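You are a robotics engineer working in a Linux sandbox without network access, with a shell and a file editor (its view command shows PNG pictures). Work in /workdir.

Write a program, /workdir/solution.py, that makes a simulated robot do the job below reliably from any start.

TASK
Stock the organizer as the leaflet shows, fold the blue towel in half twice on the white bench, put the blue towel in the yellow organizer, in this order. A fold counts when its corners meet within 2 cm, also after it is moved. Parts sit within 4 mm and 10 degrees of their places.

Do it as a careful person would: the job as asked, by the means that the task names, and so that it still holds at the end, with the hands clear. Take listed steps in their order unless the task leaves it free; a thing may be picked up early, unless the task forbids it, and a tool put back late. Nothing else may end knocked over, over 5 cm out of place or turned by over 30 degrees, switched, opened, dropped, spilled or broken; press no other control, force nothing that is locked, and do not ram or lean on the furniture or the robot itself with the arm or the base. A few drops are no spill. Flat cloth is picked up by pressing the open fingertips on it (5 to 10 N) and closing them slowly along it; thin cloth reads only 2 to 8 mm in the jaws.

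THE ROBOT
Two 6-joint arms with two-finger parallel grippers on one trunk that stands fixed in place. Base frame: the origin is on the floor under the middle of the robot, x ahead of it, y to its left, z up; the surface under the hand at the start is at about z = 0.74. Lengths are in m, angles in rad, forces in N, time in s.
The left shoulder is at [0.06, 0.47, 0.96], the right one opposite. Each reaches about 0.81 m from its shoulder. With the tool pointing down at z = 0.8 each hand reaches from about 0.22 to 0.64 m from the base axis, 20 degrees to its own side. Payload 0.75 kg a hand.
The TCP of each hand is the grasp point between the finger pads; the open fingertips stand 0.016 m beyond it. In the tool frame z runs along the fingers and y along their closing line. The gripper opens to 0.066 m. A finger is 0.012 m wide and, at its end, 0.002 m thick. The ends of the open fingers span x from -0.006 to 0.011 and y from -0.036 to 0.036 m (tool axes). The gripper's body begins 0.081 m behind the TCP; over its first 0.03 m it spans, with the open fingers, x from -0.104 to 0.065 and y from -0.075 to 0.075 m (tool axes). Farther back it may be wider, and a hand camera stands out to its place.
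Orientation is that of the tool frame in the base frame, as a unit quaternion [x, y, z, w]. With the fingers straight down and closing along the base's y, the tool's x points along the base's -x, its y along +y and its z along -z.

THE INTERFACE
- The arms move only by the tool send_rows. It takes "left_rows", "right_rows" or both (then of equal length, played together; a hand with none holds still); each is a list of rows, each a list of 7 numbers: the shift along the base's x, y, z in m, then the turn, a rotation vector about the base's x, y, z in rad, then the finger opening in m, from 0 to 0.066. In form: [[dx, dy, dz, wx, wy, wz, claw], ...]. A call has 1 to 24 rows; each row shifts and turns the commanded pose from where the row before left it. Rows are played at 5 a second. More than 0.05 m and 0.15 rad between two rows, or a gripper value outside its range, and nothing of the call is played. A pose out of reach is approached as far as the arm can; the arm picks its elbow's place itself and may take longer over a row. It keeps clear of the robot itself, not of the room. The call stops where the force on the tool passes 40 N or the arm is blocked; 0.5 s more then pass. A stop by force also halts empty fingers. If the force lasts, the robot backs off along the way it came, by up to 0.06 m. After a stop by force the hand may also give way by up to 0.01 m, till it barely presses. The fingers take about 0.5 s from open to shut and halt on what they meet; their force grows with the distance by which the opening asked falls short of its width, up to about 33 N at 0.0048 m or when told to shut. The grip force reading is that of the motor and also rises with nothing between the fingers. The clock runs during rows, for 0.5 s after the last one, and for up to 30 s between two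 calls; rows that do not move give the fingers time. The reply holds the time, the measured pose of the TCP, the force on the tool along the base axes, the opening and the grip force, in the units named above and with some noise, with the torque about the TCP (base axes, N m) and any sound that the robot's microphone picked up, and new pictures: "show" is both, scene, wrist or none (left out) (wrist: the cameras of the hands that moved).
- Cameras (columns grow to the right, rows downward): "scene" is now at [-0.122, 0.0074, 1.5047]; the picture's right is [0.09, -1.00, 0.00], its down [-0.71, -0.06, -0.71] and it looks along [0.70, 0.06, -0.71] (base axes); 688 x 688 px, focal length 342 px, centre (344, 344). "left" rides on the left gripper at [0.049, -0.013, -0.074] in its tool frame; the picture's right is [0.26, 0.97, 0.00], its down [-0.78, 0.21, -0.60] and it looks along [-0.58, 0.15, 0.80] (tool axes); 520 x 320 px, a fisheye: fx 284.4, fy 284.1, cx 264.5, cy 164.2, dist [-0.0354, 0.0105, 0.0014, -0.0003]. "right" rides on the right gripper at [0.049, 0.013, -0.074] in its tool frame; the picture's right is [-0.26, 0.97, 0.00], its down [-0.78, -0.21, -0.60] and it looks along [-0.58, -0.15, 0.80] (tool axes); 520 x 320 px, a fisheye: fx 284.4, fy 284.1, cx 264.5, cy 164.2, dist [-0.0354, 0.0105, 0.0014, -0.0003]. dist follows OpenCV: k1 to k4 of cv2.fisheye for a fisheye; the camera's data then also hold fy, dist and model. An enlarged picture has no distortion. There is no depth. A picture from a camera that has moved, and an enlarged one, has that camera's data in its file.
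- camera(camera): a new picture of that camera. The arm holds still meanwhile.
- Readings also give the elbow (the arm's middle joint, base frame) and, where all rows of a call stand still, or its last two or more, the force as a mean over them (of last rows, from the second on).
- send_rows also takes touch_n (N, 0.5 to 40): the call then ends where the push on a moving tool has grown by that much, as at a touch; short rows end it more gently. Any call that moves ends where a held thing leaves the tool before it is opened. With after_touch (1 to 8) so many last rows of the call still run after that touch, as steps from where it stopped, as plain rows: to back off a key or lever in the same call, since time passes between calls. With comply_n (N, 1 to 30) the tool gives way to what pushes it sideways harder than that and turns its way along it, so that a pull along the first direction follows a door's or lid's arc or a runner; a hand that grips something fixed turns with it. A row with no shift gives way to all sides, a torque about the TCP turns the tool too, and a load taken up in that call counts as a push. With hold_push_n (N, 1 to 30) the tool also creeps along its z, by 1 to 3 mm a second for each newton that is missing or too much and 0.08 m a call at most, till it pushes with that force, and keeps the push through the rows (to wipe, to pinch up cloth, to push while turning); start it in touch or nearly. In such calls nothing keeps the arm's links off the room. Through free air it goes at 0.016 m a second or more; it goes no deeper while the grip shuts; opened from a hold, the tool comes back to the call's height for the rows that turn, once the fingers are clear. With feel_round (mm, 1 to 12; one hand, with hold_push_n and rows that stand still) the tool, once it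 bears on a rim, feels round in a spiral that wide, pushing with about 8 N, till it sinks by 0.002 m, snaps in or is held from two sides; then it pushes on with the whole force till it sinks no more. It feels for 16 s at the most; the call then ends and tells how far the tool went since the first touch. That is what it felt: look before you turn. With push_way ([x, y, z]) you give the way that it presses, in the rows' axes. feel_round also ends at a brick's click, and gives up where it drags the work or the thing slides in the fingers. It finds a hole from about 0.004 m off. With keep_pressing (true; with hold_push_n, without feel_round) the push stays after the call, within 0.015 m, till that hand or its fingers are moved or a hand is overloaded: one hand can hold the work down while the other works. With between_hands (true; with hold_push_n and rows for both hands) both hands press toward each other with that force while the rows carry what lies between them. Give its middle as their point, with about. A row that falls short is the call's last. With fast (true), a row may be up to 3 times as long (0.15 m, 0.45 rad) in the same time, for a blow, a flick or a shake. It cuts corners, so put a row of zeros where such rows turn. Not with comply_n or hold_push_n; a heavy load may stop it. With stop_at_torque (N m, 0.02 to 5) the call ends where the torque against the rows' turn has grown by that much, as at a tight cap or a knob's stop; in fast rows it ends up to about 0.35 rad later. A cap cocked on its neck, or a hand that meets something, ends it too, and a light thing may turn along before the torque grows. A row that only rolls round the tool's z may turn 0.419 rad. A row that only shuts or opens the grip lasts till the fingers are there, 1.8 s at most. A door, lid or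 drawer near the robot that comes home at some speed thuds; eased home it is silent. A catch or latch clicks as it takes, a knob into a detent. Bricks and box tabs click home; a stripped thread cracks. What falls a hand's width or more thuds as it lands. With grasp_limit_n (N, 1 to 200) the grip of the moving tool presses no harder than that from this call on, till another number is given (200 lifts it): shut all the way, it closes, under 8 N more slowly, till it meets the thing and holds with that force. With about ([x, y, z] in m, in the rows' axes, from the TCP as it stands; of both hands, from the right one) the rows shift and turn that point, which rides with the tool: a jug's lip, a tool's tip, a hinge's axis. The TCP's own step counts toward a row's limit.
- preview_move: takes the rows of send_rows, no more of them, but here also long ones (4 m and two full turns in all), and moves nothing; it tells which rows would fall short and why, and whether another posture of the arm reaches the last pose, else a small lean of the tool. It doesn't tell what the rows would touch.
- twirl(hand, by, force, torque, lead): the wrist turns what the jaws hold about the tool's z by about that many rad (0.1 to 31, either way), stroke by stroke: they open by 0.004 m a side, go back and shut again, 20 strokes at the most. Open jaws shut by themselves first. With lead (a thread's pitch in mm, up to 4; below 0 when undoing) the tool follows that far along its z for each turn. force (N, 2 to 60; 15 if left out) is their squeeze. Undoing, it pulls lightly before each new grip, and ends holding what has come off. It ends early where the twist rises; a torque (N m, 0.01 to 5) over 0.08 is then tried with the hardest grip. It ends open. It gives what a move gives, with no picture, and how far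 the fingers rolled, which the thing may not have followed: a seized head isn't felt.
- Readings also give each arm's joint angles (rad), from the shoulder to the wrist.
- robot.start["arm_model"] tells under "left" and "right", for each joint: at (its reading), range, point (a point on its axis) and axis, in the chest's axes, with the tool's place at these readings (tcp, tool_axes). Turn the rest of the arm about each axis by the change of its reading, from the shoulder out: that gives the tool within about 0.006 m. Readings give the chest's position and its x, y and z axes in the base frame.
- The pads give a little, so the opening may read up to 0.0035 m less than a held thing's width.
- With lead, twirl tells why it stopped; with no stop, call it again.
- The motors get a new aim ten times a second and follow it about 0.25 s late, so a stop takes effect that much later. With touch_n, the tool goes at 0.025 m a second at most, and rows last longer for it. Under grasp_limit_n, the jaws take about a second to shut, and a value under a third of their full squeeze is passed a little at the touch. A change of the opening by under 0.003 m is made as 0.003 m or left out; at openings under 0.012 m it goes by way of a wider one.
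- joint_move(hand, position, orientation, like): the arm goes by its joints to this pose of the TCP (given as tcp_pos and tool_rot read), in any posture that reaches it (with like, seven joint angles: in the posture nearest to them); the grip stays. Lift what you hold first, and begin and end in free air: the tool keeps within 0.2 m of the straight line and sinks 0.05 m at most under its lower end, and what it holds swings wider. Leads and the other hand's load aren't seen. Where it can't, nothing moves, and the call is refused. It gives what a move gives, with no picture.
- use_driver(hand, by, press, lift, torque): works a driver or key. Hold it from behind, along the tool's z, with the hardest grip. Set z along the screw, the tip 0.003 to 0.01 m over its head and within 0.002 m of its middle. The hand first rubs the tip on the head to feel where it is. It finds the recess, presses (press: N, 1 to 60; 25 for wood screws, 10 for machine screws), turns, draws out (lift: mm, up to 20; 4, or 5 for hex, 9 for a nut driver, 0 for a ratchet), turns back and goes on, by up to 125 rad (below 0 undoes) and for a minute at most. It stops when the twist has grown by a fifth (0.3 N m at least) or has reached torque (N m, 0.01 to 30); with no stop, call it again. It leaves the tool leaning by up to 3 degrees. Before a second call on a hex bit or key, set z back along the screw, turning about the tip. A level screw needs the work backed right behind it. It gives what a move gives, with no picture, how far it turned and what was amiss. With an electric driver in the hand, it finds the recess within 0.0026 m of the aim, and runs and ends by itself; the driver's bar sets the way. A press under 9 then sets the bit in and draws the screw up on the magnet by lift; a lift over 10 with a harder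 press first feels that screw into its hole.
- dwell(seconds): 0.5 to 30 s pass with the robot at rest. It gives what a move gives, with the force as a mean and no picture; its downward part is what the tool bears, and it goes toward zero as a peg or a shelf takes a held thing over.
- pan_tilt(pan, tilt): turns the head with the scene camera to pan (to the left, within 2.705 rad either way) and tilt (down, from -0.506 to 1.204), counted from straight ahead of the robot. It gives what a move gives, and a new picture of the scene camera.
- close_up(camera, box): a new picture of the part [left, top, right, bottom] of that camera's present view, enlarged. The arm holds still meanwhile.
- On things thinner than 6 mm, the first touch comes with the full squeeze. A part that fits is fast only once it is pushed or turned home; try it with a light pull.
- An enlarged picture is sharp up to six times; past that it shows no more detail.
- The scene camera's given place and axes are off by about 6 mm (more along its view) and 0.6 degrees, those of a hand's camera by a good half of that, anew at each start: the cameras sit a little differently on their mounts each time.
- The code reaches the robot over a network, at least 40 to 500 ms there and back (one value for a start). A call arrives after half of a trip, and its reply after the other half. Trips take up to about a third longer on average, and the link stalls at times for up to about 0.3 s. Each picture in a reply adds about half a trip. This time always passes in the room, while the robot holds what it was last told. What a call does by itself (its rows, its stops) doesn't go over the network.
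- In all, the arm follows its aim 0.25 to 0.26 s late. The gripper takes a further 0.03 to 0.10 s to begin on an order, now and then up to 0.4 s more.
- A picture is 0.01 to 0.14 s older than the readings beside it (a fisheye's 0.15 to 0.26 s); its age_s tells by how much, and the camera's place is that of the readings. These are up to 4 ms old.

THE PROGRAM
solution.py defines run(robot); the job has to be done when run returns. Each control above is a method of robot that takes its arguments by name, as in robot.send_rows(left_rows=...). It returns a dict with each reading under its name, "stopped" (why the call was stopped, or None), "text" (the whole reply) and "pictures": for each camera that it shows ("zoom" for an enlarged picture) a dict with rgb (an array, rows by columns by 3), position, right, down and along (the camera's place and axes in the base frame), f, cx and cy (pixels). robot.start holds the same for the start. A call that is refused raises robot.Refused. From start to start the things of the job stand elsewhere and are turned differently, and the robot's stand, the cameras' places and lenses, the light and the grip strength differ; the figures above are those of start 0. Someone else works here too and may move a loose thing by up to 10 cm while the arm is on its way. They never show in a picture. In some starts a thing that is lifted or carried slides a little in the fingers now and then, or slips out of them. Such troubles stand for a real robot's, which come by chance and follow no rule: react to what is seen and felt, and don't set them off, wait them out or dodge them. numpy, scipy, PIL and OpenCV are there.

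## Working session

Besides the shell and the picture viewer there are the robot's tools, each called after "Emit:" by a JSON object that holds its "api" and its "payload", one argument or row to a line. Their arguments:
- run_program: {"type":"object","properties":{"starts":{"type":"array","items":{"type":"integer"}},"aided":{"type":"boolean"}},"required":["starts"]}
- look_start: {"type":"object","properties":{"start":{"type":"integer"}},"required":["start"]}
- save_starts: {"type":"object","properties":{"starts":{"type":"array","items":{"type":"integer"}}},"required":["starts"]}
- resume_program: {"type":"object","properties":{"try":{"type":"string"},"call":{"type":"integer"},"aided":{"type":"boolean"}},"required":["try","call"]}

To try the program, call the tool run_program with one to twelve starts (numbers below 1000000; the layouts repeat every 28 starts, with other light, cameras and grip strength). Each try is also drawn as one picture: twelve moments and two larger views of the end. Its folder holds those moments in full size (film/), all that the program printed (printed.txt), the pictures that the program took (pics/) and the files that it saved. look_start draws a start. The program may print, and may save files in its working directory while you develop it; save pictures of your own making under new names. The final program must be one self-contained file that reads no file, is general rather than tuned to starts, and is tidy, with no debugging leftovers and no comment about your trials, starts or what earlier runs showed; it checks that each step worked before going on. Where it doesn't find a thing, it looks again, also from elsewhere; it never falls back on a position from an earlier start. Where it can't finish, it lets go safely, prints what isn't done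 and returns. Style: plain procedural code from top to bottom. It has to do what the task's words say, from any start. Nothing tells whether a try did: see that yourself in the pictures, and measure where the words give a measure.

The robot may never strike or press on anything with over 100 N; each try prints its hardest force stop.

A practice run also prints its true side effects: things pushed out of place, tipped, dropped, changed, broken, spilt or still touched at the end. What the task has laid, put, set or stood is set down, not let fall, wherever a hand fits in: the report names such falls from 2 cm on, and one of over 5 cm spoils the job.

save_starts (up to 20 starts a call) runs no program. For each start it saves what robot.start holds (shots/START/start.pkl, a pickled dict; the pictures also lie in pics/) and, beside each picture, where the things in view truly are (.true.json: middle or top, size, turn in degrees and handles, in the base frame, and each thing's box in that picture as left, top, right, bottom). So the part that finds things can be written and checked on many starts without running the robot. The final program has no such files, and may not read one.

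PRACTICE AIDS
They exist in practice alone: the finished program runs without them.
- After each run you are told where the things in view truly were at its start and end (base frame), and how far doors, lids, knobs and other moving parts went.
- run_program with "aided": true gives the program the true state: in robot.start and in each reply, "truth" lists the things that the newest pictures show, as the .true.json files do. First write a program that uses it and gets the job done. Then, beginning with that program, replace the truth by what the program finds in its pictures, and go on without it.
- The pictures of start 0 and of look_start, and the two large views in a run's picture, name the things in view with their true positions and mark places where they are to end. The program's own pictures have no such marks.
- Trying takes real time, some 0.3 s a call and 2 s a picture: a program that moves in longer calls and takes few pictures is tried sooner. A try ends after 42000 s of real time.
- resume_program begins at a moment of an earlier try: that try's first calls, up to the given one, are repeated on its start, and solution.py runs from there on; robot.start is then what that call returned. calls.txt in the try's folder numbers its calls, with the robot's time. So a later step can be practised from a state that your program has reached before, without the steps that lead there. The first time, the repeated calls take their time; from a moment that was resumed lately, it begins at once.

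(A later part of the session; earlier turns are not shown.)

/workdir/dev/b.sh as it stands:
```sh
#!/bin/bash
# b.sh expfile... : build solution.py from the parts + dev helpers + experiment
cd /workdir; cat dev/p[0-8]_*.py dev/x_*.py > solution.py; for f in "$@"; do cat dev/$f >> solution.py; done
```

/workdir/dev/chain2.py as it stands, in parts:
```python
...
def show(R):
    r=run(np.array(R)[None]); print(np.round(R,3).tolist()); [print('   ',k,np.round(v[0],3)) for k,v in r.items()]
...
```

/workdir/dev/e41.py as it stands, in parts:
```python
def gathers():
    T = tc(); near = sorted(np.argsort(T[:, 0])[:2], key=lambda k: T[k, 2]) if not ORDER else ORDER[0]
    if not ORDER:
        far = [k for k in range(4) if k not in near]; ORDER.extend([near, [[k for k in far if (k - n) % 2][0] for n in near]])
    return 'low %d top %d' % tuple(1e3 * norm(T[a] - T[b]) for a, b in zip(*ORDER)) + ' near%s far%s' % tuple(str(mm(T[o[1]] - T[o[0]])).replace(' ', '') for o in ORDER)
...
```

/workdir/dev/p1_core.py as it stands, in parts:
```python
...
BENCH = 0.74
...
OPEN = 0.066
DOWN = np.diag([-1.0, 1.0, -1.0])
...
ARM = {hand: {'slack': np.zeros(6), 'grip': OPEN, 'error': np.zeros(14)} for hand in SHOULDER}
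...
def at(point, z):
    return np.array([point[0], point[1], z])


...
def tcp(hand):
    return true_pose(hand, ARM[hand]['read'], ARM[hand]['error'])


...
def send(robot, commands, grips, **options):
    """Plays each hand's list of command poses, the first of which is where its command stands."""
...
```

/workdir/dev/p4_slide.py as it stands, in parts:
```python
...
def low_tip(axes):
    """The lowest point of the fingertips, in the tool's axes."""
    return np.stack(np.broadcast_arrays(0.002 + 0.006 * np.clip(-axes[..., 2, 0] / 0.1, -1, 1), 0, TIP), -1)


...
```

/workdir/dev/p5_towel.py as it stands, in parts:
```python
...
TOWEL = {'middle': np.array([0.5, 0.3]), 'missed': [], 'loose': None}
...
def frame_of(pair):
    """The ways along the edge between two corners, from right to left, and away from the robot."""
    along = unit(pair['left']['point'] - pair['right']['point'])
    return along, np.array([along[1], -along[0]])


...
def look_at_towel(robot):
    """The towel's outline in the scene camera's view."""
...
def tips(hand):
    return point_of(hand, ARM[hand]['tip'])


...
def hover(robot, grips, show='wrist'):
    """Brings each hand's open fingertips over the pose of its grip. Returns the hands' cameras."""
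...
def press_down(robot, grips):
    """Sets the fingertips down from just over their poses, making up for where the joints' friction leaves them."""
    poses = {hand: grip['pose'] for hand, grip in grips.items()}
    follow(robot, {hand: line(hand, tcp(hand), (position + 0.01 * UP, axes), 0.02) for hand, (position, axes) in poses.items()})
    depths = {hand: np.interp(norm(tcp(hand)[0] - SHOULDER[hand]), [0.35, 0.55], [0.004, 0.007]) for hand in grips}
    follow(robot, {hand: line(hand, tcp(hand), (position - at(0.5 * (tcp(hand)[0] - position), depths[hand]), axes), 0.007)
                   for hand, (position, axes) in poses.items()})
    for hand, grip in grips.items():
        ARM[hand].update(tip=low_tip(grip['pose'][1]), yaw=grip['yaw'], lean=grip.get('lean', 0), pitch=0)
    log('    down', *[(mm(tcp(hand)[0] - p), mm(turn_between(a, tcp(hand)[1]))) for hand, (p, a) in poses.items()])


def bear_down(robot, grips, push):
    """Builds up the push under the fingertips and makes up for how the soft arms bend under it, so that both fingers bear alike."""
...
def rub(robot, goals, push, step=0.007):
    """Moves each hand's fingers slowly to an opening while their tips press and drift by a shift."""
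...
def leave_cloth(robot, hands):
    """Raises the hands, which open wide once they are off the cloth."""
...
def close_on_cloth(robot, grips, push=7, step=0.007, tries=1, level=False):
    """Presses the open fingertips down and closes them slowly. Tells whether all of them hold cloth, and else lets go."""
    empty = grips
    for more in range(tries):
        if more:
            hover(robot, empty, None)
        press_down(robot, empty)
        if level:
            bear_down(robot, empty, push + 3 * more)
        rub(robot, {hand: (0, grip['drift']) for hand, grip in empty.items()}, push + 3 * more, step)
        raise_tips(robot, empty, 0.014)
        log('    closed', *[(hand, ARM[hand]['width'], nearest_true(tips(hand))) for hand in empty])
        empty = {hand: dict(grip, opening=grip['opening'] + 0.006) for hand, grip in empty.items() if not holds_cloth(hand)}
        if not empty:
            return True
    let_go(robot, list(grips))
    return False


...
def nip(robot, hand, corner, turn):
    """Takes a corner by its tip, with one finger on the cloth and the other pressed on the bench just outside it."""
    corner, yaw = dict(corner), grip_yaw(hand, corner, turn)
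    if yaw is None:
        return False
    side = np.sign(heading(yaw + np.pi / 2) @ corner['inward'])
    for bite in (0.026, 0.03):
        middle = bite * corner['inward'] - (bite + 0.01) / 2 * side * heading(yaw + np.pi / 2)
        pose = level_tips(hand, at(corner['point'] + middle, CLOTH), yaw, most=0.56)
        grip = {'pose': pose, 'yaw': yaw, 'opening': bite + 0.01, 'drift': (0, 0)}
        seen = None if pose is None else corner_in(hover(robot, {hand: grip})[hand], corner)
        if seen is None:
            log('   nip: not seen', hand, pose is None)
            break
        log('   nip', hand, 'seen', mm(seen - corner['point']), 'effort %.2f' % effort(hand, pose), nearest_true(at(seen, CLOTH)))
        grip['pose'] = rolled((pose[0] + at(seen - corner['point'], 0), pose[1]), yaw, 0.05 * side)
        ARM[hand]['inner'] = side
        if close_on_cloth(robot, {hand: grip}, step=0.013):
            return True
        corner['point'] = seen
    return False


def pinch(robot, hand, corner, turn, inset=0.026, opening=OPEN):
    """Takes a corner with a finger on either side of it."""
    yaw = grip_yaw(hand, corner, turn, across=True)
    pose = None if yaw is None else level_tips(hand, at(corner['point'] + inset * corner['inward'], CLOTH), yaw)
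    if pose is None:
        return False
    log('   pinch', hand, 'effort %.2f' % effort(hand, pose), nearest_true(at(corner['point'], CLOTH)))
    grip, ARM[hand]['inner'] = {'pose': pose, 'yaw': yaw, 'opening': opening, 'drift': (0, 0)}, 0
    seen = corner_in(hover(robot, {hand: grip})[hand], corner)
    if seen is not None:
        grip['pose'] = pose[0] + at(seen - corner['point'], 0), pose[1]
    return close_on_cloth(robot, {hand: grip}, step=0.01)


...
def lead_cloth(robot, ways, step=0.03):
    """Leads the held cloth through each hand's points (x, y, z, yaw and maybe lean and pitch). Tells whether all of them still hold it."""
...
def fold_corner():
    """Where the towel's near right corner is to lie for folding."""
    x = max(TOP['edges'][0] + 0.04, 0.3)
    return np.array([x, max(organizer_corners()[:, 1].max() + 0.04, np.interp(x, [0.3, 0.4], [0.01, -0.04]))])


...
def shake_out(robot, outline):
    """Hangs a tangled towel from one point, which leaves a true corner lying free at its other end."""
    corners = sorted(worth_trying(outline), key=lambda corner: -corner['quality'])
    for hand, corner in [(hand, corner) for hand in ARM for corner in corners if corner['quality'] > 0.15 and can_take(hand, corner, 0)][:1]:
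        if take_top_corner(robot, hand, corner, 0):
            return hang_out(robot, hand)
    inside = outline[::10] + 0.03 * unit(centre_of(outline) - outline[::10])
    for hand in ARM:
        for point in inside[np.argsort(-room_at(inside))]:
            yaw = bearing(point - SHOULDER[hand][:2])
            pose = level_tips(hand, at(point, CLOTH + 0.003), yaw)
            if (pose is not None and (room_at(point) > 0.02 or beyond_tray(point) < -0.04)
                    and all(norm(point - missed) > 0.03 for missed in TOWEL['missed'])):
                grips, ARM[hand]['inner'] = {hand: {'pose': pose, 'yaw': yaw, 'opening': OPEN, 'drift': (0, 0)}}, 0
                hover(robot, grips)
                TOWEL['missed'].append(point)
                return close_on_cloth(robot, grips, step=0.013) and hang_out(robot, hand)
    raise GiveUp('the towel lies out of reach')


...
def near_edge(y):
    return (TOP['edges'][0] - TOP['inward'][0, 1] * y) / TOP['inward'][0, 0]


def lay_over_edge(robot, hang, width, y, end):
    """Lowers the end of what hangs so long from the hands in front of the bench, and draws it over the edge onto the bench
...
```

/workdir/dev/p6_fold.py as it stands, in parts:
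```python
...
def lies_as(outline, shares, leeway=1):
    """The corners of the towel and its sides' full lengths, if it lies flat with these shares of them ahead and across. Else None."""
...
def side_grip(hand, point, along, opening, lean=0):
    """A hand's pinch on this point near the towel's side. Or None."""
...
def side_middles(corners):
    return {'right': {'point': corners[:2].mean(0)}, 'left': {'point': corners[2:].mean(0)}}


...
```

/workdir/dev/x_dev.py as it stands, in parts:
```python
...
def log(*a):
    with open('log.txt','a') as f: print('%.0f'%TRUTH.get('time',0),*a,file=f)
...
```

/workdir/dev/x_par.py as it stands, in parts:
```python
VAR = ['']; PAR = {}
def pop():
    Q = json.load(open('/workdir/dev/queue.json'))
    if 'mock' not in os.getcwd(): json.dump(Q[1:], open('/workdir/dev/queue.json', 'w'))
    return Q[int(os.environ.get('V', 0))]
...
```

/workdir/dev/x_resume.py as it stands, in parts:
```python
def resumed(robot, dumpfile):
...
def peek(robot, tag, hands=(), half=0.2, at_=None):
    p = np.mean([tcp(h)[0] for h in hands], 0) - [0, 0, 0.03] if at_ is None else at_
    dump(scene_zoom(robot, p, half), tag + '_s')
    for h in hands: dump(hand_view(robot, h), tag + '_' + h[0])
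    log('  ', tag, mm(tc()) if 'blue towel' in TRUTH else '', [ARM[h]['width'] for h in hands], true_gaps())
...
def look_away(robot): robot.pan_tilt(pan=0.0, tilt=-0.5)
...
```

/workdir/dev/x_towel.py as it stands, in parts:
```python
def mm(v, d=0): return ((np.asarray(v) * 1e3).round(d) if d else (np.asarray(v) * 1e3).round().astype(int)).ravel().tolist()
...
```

Emit:
{"api": "resume_program", "payload": {
  "try": "085_start2",
  "call": 94,
  "aided": true
}}

```text
start 2: the program ran to its end; ended at 231 s after 26 calls; force stops 0; side effects: none; picture: runs/092_start2/film.png
truly, at the start (base frame, m): yellow organizer middle [0.496, -0.048, 0.755], turned -92.0 degrees; brass pipe nipple middle [0.428, -0.571, 0.759], turned -101.0 degrees; brass pipe nipple middle [0.574, -0.489, 0.765], turned -70.0 degrees; brass pipe nipple middle [0.501, -0.33, 0.772], turned 42.0 degrees; brass pipe nipple middle [0.412, -0.303, 0.778], turned -93.0 degrees; brass pipe nipple middle [0.498, -0.497, 0.784], turned -75.0 degrees; brass pipe nipple middle [0.469, -0.414, 0.791], turned -71.0 degrees; black pipe nipple middle [0.575, -0.31, 0.759], turned -9.0 degrees; black pipe nipple middle [0.295, -0.163, 0.765], turned -162.0 degrees; black pipe nipple middle [0.402, -0.382, 0.772], turned 151.0 degrees; black pipe nipple middle [0.494, -0.55, 0.778], turned 115.0 degrees; black pipe nipple middle [0.408, -0.444, 0.784], turned 148.0 degrees; black pipe nipple middle [0.682, -0.489, 0.791], turned -122.0 degrees; blue towel middle [0.528, 0.185, 0.757], its own corners [[0.49, 0.174, 0.741], [0.49, 0.097, 0.776], [0.531, 0.08, 0.779], [0.66, 0.287, 0.741]], 37% lying open; white bench top [0.595, 0.015, 0.74], turned -90.0 degrees; yellow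 organizer top [0.551, -0.05, 0.744], turned -92.0 degrees
truly, at the end (base frame, m): yellow organizer middle [0.504, -0.237, 0.755], turned -84.0 degrees; brass pipe nipple middle [0.574, -0.489, 0.765], turned -70.0 degrees; brass pipe nipple middle [0.505, -0.376, 0.772], turned 28.0 degrees; brass pipe nipple middle [0.423, -0.384, 0.778], turned -96.0 degrees; brass pipe nipple middle [0.498, -0.497, 0.784], turned -75.0 degrees; brass pipe nipple middle [0.469, -0.414, 0.791], turned -71.0 degrees; black pipe nipple middle [0.583, -0.37, 0.759], turned -18.0 degrees; black pipe nipple middle [0.295, -0.163, 0.765], turned -162.0 degrees; black pipe nipple middle [0.4, -0.39, 0.772], turned 144.0 degrees; black pipe nipple middle [0.494, -0.55, 0.778], turned 115.0 degrees; black pipe nipple middle [0.408, -0.444, 0.784], turned 148.0 degrees; black pipe nipple middle [0.682, -0.489, 0.791], turned -122.0 degrees; blue towel middle [0.352, 0.079, 0.753], its own corners [[0.288, 0.167, 0.741], [0.298, 0.166, 0.741], [0.314, 0.106, 0.741], [0.257, 0.121, 0.741]], 28% lying open; white bench top [0.595, 0.015, 0.74], turned -90.0 degrees; yellow organizer top [0.558, -0.231, 0.744], turned -84.0 degrees
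```

```bash
cd /workdir; r=$(ls runs | tail -1); cut -c1-190 runs/$r/log.txt
```

```text
190 VARIANT open2=0.05,push2=14,li=0.02,ri=0.016
190    fit [1, 0.5] ([164, 294, 166, 297], [1, 2, 6, 3], [1], [239, -3])
190 low 294 top 293 near[-2,1,1] far[-3,4,1]
196    side edge left [-1] [380, 168]
196    side edge right [0] [380, 4]
196   final low 294 top 293 near[-2,1,1] far[-3,4,1]
198     down ([5, -6, -1], [-19, -16, -1]) ([4, 2, 1], [12, -7, -8])
198     bear ([5, -6, -1], [16], array([-4.8,  6. ,  8.2])) ([4, 2, 1], [-7], array([ -7.6, -11.1,  12.6]))
200     bear ([4, -5, -1], [5], array([ 0.8,  0.5, 15.5])) ([4, 3, 1], [-3], array([ 4.7,  4.7, 12.5]))
202     bear ([5, -5, -1], [0], array([-5.1,  5.2, 18.1])) ([5, 3, 0], [-2], array([-6. , -5.3, 16.8]))
207     rubbed ([382, 140, 741], 0.0028) ([386, 24, 743], 0.0029)
208     closed ('left', 0.0027, 'c1[120,28,-2]') ('right', 0.0029, 'c0[-128,135,-2]')
208     low 268 top 247 near[-1,-1,1] far[-22,7,-3]
208    middle 2 [-2, -28, 4] [-2, 19, 4] [0.16, 0.72] [118] [165]
210    pinched [249, 157, 742, 497, 168, 742, 519, 161, 744, 250, 158, 741] [0.0027, 0.0029] 2-1[22,-7,2] 0-3[-1,-1,1]
213     span [134] [134] 0.0022
213    hang [361, 160, 765, 387, 161, 765, 422, 125, 742, 328, 133, 741] [] 1-0[26,1,0] 1-2[-35,36,23] 0-3[33,27,24] 1-3[59,28,24]
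218    gap [216, 173, 695, 245, 179, 741, 267, 106, 751, 210, 135, 666] [] 1-0[29,6,46] 0-3[6,38,29]
220    landed [279, 164, 741, 283, 162, 741, 307, 105, 741, 252, 117, 746] [] 1-0[4,-2,0] 2-0[28,-59,0] 3-0[-27,-47,5] 2-1[24,-57,0] 3-1[-31,-45,5] 3-2[-55,12,5]
228 TOP 0 F2 0.28 [281, 166, 741, 291, 165, 741, 307, 105, 741, 250, 120, 741]
228 F2 MAX 66 1-0[10,-1,0] 2-0[26,-61,0] 3-0[-31,-46,0] 2-1[16,-60,0] 3-1[-41,-45,0] 3-2[-57,15,0] (array([0.3475, 0.0818]), 0.18964838981628418, 0.17631039023399353, np.float64(0.0386838754
```

```bash
cd /workdir; echo '["open2=0.062,push2=25,li=0.02,ri=0.016"]' > dev/queue.json
```

```text
(no output)
```

Emit:
{"api": "resume_program", "payload": {
  "try": "085_start2",
  "call": 94,
  "aided": true
}}

```text
start 2: the program crashed; ended at 240 s after 26 calls; force stops 0; side effects: shop towel is still touched; picture: runs/093_start2/film.png
truly, at the start (base frame, m): yellow organizer middle [0.496, -0.048, 0.755], turned -92.0 degrees; brass pipe nipple middle [0.428, -0.571, 0.759], turned -101.0 degrees; brass pipe nipple middle [0.574, -0.489, 0.765], turned -70.0 degrees; brass pipe nipple middle [0.501, -0.33, 0.772], turned 42.0 degrees; brass pipe nipple middle [0.412, -0.303, 0.778], turned -93.0 degrees; brass pipe nipple middle [0.498, -0.497, 0.784], turned -75.0 degrees; brass pipe nipple middle [0.469, -0.414, 0.791], turned -71.0 degrees; black pipe nipple middle [0.575, -0.31, 0.759], turned -9.0 degrees; black pipe nipple middle [0.295, -0.163, 0.765], turned -162.0 degrees; black pipe nipple middle [0.402, -0.382, 0.772], turned 151.0 degrees; black pipe nipple middle [0.494, -0.55, 0.778], turned 115.0 degrees; black pipe nipple middle [0.408, -0.444, 0.784], turned 148.0 degrees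; black pipe nipple middle [0.682, -0.489, 0.791], turned -122.0 degrees; blue towel middle [0.528, 0.185, 0.757], its own corners [[0.49, 0.174, 0.741], [0.49, 0.097, 0.776], [0.531, 0.08, 0.779], [0.66, 0.287, 0.741]], 37% lying open; white bench top [0.595, 0.015, 0.74], turned -90.0 degrees; yellow organizer top [0.551, -0.05, 0.744], turned -92.0 degrees
truly, at the end (base frame, m): yellow organizer middle [0.504, -0.237, 0.755], turned -84.0 degrees; brass pipe nipple middle [0.428, -0.571, 0.759], turned -101.0 degrees; brass pipe nipple middle [0.574, -0.489, 0.765], turned -70.0 degrees; brass pipe nipple middle [0.505, -0.376, 0.772], turned 28.0 degrees; brass pipe nipple middle [0.423, -0.384, 0.778], turned -96.0 degrees; brass pipe nipple middle [0.498, -0.497, 0.784], turned -75.0 degrees; brass pipe nipple middle [0.469, -0.414, 0.791], turned -71.0 degrees; black pipe nipple middle [0.583, -0.37, 0.759], turned -18.0 degrees; black pipe nipple middle [0.295, -0.163, 0.765], turned -162.0 degrees; black pipe nipple middle [0.4, -0.39, 0.772], turned 144.0 degrees; black pipe nipple middle [0.494, -0.55, 0.778], turned 115.0 degrees; black pipe nipple middle [0.408, -0.444, 0.784], turned 148.0 degrees; black pipe nipple middle [0.682, -0.489, 0.791], turned -122.0 degrees; blue towel middle [0.419, 0.374, 0.755], its own corners [[0.417, 0.4, 0.741], [0.423, 0.372, 0.743], [0.438, 0.397, 0.741], [0.43, 0.393, 0.741]], 18% lying open; white bench top [0.595, 0.015, 0.74], turned -90.0 degrees; yellow organizer top [0.558, -0.231, 0.744], turned -84.0 degrees
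Traceback (most recent call last):
  File "solution.py", line 2681, in run
    if fold_across(robot, pair, sides[0], 2): show(robot, 'F2')
       ~~~~~~~~~~~^^^^^^^^^^^^^^^^^^^^^^^^^^
  File "solution.py", line 2306, in fold_across
    drop_out(robot)
    ~~~~~~~~^^^^^^^
  File "solution.py", line 2140, in drop_out
    hang_out(robot, hand)
    ~~~~~~~~^^^^^^^^^^^^^
  File "solution.py", line 2062, in hang_out
    smooth_out(robot, [hand])
    ~~~~~~~~~~^^^^^^^^^^^^^^^
  File "solution.py", line 1885, in smooth_out
    send(robot, {hand: [ARM[hand]['read']] * 2 for hand in hands}, {hand: [0.012 if ARM[hand]['inner'] else 0.05] for hand in hands})
                                                                                    ~~~~~~~~~^^^^^^^^^
KeyError: 'inner'
```

```bash
cd /workdir; r=$(ls runs | tail -1); cut -c1-190 runs/$r/log.txt; for q in 089 092 093; do python3 dev/mm.py $q 3 520 2:pinched_l 2:pinched_r 2:hang_s; cp view/a.png view/q$q.png; done; python3 -c "
import cv2,numpy as np
cv2.imwrite('view/a.png',np.vstack([cv2.imread('view/q%s.png'%q)[:420] for q in ('089','092','093')]))"
```

```text
190 VARIANT open2=0.062,push2=25,li=0.02,ri=0.016
190    fit [1, 0.5] ([164, 294, 166, 297], [1, 2, 6, 3], [1], [239, -3])
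190 low 294 top 293 near[-2,1,1] far[-3,4,1]
196    side edge left [-1] [380, 168]
196    side edge right [0] [380, 4]
196   final low 294 top 293 near[-2,1,1] far[-3,4,1]
198     down ([4, -4, -1], [-9, -17, 1]) ([3, 2, 1], [11, -5, -1])
198     bear ([4, -4, -1], [17], array([-7. ,  8. ,  8.3])) ([3, 2, 1], [-5], array([ -8.1, -10.9,  12.5]))
200     bear ([3, -4, -1], [3], array([ 9.1, -7.3, 21.9])) ([2, 0, 1], [-3], array([ 5.1,  7.2, 16.6]))
202   STOP row 5 (left hand): the held thing left the tool; the commanded pose is  [2.1, -1.7, 3.2] [1.0, 1.2, 1.1]
206   STOP row 8 (right hand): the held thing left the tool; the commanded pose is [0.7, -0.9, 5.4] [1.8, 2.0, 0.4]
212     rubbed ([410, 118, 741], 0.0032) ([408, 60, 744], 0.0063)
213     closed ('left', 0.0031, 'c1[86,50,-1]') ('right', 0.0062, 'c1[88,114,-3]')
213     low 226 top 207 near[-3,1,2] far[-22,3,-1]
213    middle 2 [28, -48, 2] [25, 53, 4] [0.16, 0.72] [64] [165]
215    pinched [286, 150, 743, 493, 170, 741, 515, 167, 742, 288, 150, 741] [0.0031, 0.0062] 2-1[22,-3,1] 0-3[-2,0,2]
218   STOP row 6 (right hand): the held thing left the tool; the commanded pose is [0.2, -0.5, 0.1] [-5.9, -5.3, 0.4]
220     span [137] [134] 0.0031
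220    hang [375, 195, 764, 425, 171, 775, 386, 199, 762, 380, 193, 759] [] 1-0[50,-24,11] 0-2[-11,-4,2] 1-2[39,-28,13] 0-3[-5,2,5] 1-3[45,-22,16] 2-3[6,6,3]
```

View /workdir/view/a.png

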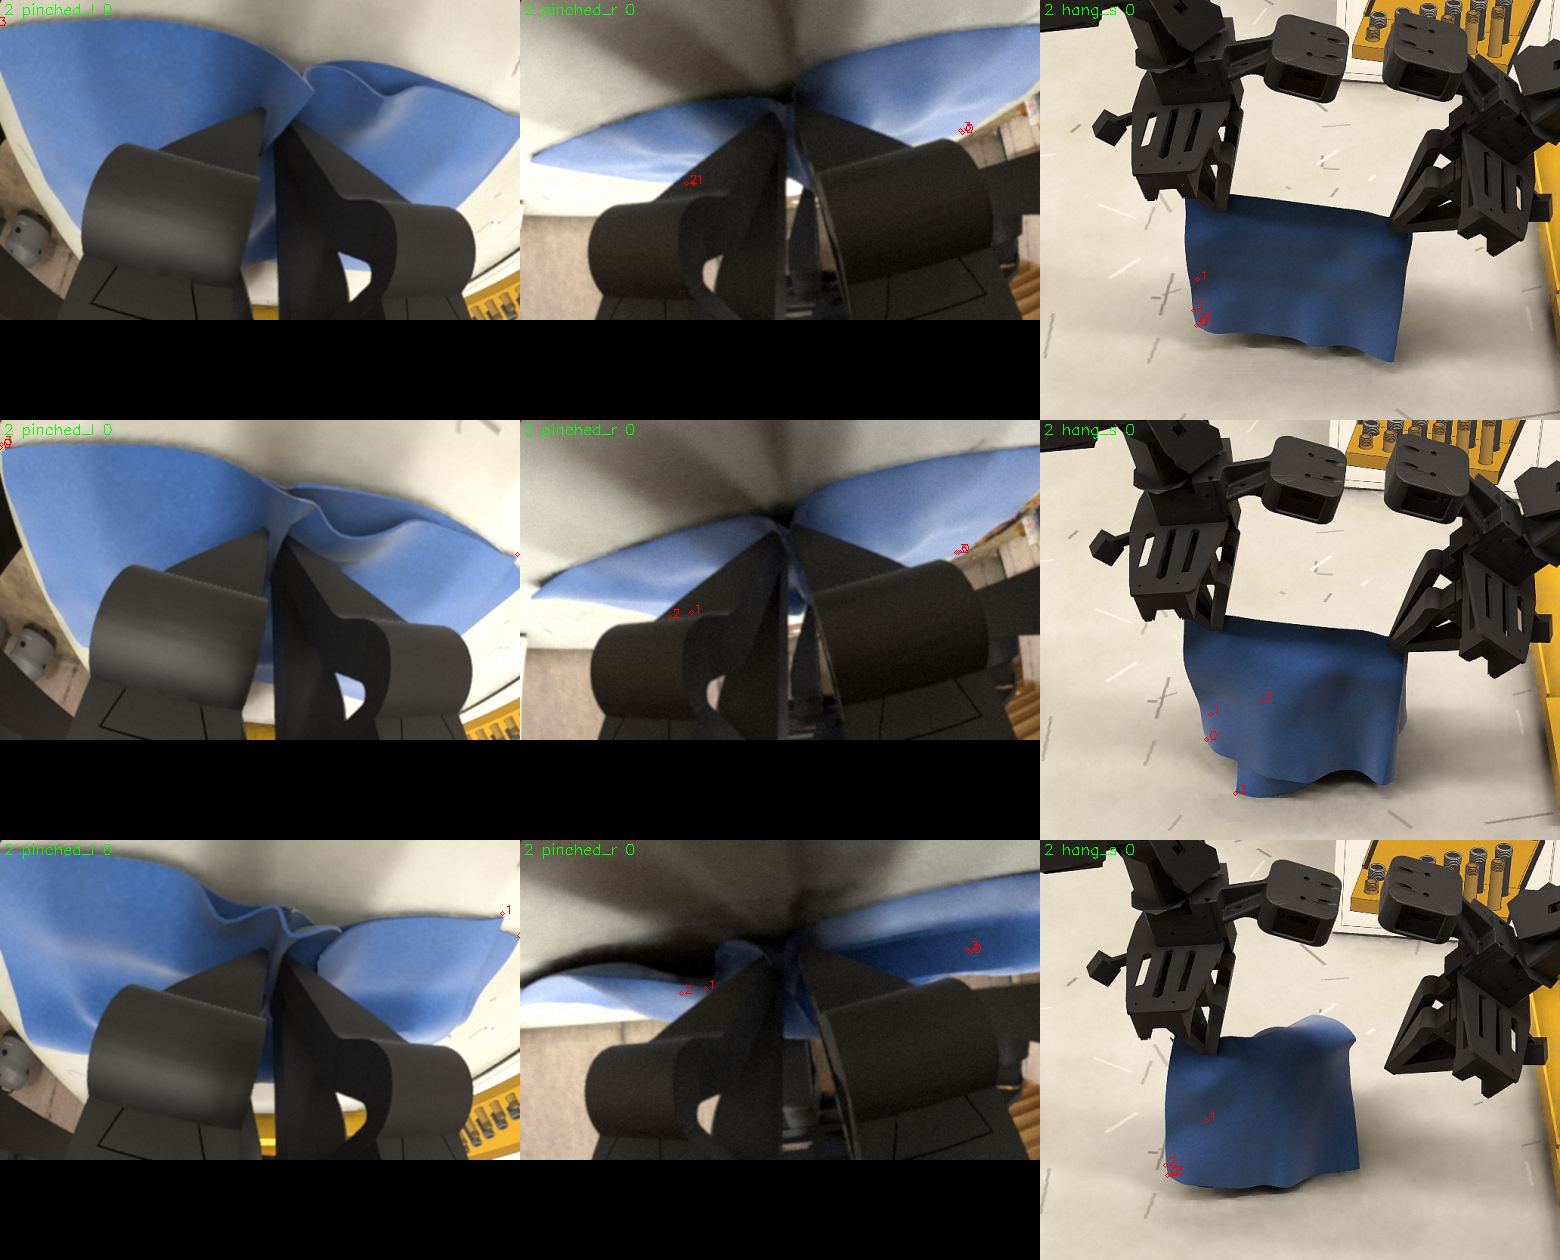

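```bash
cd /workdir
python3 - <<'E'
s=open('dev/p5_towel.py').read()
s=s.replace('''            bear_down(robot, empty, push + 3 * more)
        rub(robot, {hand: (0, grip['drift']) for hand, grip in empty.items()}, push + 3 * more, step)
''','''            bear_down(robot, empty, push + 3 * more)
            count = int(max(grip['opening'] for grip in empty.values()) / step) + 1
            send(robot, {hand: [ARM[hand]['read']] * (count + 1) for hand in empty},
                 {hand: np.linspace(grip['opening'], 0, count + 1)[1:] for hand, grip in empty.items()})
            for hand in empty:
                ARM[hand]['slack'][1] = 1
            log('    shut', *[(mm(tcp(hand)[0] - grip['pose'][0]), ARM[hand]['width'], ARM[hand]['force']) for hand, grip in empty.items()])
        else:
            rub(robot, {hand: (0, grip['drift']) for hand, grip in empty.items()}, push + 3 * more, step)
''')
s=s.replace("ARM[hand].update(tip=low_tip(grip['pose'][1]), yaw=grip['yaw'], lean=grip.get('lean', 0), pitch=0)","ARM[hand].update(tip=low_tip(grip['pose'][1]), yaw=grip['yaw'], lean=grip.get('lean', 0), pitch=0, inner=grip.get('inner', 0))")
s=s.replace("""        ARM[hand]['inner'] = side
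        if close""","""        grip['inner'] = side
        if close""").replace("grip, ARM[hand]['inner'] = {'pose': pose, 'yaw': yaw, 'opening': opening, 'drift': (0, 0)}, 0","grip = {'pose': pose, 'yaw': yaw, 'opening': opening, 'drift': (0, 0)}").replace("grips, ARM[hand]['inner'] = {hand: {'pose': pose, 'yaw': yaw, 'opening': OPEN, 'drift': (0, 0)}}, 0","grips = {hand: {'pose': pose, 'yaw': yaw, 'opening': OPEN, 'drift': (0, 0)}}")
open('dev/p5_towel.py','w').write(s)
E
grep -n "inner" dev/p5_towel.py | cut -c1-120
sed -n '/^def gathers/,/^ORDER/p' dev/e41.py > dev/x_gath.py
cat > dev/e44.py <<'E'

def lead_edge(robot, stations, width, y, step=0.03):
    return lead_cloth(robot, {'left': [[x, y, BENCH + z, -np.pi / 2] for x, z in stations]}, step)
def run(robot):
    v = VAR[0] = pop(); PAR.update(src='085_start2/top04.pkl', o=0.05, p=12, i=0.08, d=-0.005, step=0.007)
    PAR.update(eval('dict(%s)' % v)); resumed(robot, PAR['src']); log('VARIANT', v)
    corners, sides = lies_as(look_at_towel(robot), [1, 0.5], 1.5); log(gathers())
    pair = side_middles(corners); along, ahead = frame_of(pair); length = sides[0]
    grips = {'left': side_grip('left', pair['left']['point'] - PAR['i'] * along + PAR['d'] * ahead, along, PAR['o'])}
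    hover(robot, grips, None)
    held = close_on_cloth(robot, grips, PAR['p'], PAR['step'], level=True); log('   ', gathers())
    if held:
        peek(robot, 'pinched', ['left'], half=0.18)
        hang = length / 2 - 0.005; y = fold_corner()[1] + sides[1] / 2 - PAR['i']; end = near_edge(y) + 0.03 + hang
        lead_cloth(robot, {'left': [[*tips('left')[:2], BENCH + z, ARM['left']['yaw']] for z in (0.04, hang + 0.015)]}, 0.025)
        peek(robot, 'hang', ['left'], at_=at(tips('left')[:2], 0.83), half=0.18)
        lay_over_edge(robot, hang, 0, y, end)
        peek(robot, 'landed', at_=np.array([end - 0.08, y, 0.75]), half=0.18)
        send(robot, {'left': [(share * at([0.012, 0], 0.004), DOWN) for share in (0, 0.2, 0.6, 1, 1)]}, {'left': [0.012, 0.035, 0.05, 0.06]})
        leave_cloth(robot, ['left']); TOWEL['middle'] = np.array([end - length / 4, y])
        show(robot, 'F2')
    look_away(robot)
E
echo '[""]' > dev/queue.json; dev/b.sh e44.py
```

```text
224:        ARM[hand].update(tip=low_tip(grip['pose'][1]), yaw=grip['yaw'], lean=grip.get('lean', 0), pitch=0, inner=gri
344:        grip['inner'] = side
406:    send(robot, {hand: [ARM[hand]['read']] * 2 for hand in hands}, {hand: [0.012 if ARM[hand]['inner'] else 0.05] fo
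407:    ends = {hand: tips(hand)[:2] - 0.019 * ARM[hand]['inner'] * heading(ARM[hand]['yaw'] + np.pi / 2) for hand in ha
710:        ARM[hand]['inner'] = abs(ARM[hand]['inner']) * np.sign(heading(ARM[hand]['yaw'] + np.pi / 2) @ [-1, -SIDE[ha
```

Emit:
{"api": "resume_program", "payload": {
  "try": "085_start2",
  "call": 94,
  "aided": true
}}

```text
start 2: the program ran to its end; ended at 228 s after 26 calls; force stops 0; side effects: none; picture: runs/094_start2/film.png
truly, at the start (base frame, m): yellow organizer middle [0.496, -0.048, 0.755], turned -92.0 degrees; brass pipe nipple middle [0.428, -0.571, 0.759], turned -101.0 degrees; brass pipe nipple middle [0.574, -0.489, 0.765], turned -70.0 degrees; brass pipe nipple middle [0.501, -0.33, 0.772], turned 42.0 degrees; brass pipe nipple middle [0.412, -0.303, 0.778], turned -93.0 degrees; brass pipe nipple middle [0.498, -0.497, 0.784], turned -75.0 degrees; brass pipe nipple middle [0.469, -0.414, 0.791], turned -71.0 degrees; black pipe nipple middle [0.575, -0.31, 0.759], turned -9.0 degrees; black pipe nipple middle [0.295, -0.163, 0.765], turned -162.0 degrees; black pipe nipple middle [0.402, -0.382, 0.772], turned 151.0 degrees; black pipe nipple middle [0.494, -0.55, 0.778], turned 115.0 degrees; black pipe nipple middle [0.408, -0.444, 0.784], turned 148.0 degrees; black pipe nipple middle [0.682, -0.489, 0.791], turned -122.0 degrees; blue towel middle [0.528, 0.185, 0.757], its own corners [[0.49, 0.174, 0.741], [0.49, 0.097, 0.776], [0.531, 0.08, 0.779], [0.66, 0.287, 0.741]], 37% lying open; white bench top [0.595, 0.015, 0.74], turned -90.0 degrees; yellow organizer top [0.551, -0.05, 0.744], turned -92.0 degrees
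truly, at the end (base frame, m): yellow organizer middle [0.504, -0.237, 0.755], turned -84.0 degrees; brass pipe nipple middle [0.574, -0.489, 0.765], turned -70.0 degrees; brass pipe nipple middle [0.505, -0.376, 0.772], turned 28.0 degrees; brass pipe nipple middle [0.423, -0.384, 0.778], turned -96.0 degrees; brass pipe nipple middle [0.498, -0.497, 0.784], turned -75.0 degrees; brass pipe nipple middle [0.469, -0.414, 0.791], turned -71.0 degrees; black pipe nipple middle [0.583, -0.37, 0.759], turned -18.0 degrees; black pipe nipple middle [0.295, -0.163, 0.765], turned -162.0 degrees; black pipe nipple middle [0.4, -0.39, 0.772], turned 144.0 degrees; black pipe nipple middle [0.494, -0.55, 0.778], turned 115.0 degrees; black pipe nipple middle [0.408, -0.444, 0.784], turned 148.0 degrees; black pipe nipple middle [0.682, -0.489, 0.791], turned -122.0 degrees; blue towel middle [0.361, 0.104, 0.752], its own corners [[0.272, 0.15, 0.742], [0.274, 0.146, 0.741], [0.443, 0.168, 0.741], [0.302, 0.109, 0.741]], 23% lying open; white bench top [0.595, 0.015, 0.74], turned -90.0 degrees
```

```bash
cd /workdir; r=$(ls runs | tail -1); cut -c1-190 runs/$r/log.txt; python3 dev/mm.py ${r%_*} 4 390 2:pinched_s 2:pinched_l 2:hang_s 2:hang_l 2:gap_s 2:landed_s 2:0
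```

```text
190 VARIANT 
190    fit [1, 0.5] ([164, 294, 166, 297], [1, 2, 6, 3], [1], [239, -3])
190 low 294 top 293 near[-2,1,1] far[-3,4,1]
197     down ([4, -6, -2], [-10, -10, -2])
197     bear ([4, -6, -2], [10], array([-10.6,  12.8,   7. ]))
199     bear ([4, -7, -2], [8], array([ 6.5, -6.1, 15.9]))
200     bear ([4, -7, -2], [3], array([-4.7,  6.3, 12.9]))
204   STOP row 7 (left hand): the held thing left the tool; the commanded pose is  [-0.3, -1.2, 1.5] [-0.1, 0.4, -1.4]
204     shut ([4, -7, -2], 0.0074, array([-0.3, -1.2,  1.5]))
205     closed ('left', 0.0022, 'c0[-128,80,-13]')
205     low 287 top 254 near[18,6,0] far[-15,1,0]
206    pinched [257, 162, 742, 511, 170, 743, 526, 168, 743, 239, 156, 742] [0.0022] 3-0[-18,-6,0] 2-1[15,-2,0]
209    hang [360, 111, 756, 364, 133, 759, 529, 144, 743, 238, 114, 742] [0.0022] 1-0[4,22,3]
214    gap [161, 134, 693, 162, 140, 697, 375, 159, 741, 231, 118, 738] [] 1-0[1,6,4]
217    landed [275, 142, 741, 276, 139, 741, 437, 168, 741, 297, 108, 741] [] 1-0[1,-3,0] 3-0[22,-34,0] 3-1[21,-31,0]
225 TOP 0 F2 0.23 [265, 149, 742, 267, 145, 741, 436, 167, 741, 295, 108, 741]
225 F2 MAX 171 0-1[-2,4,1] 3-1[28,-37,0] 0-3[-30,41,1] (array([0.3749, 0.102 ]), 0.1779169738292694, 0.17234031856060028, np.float64(0.4099975114012793))
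```

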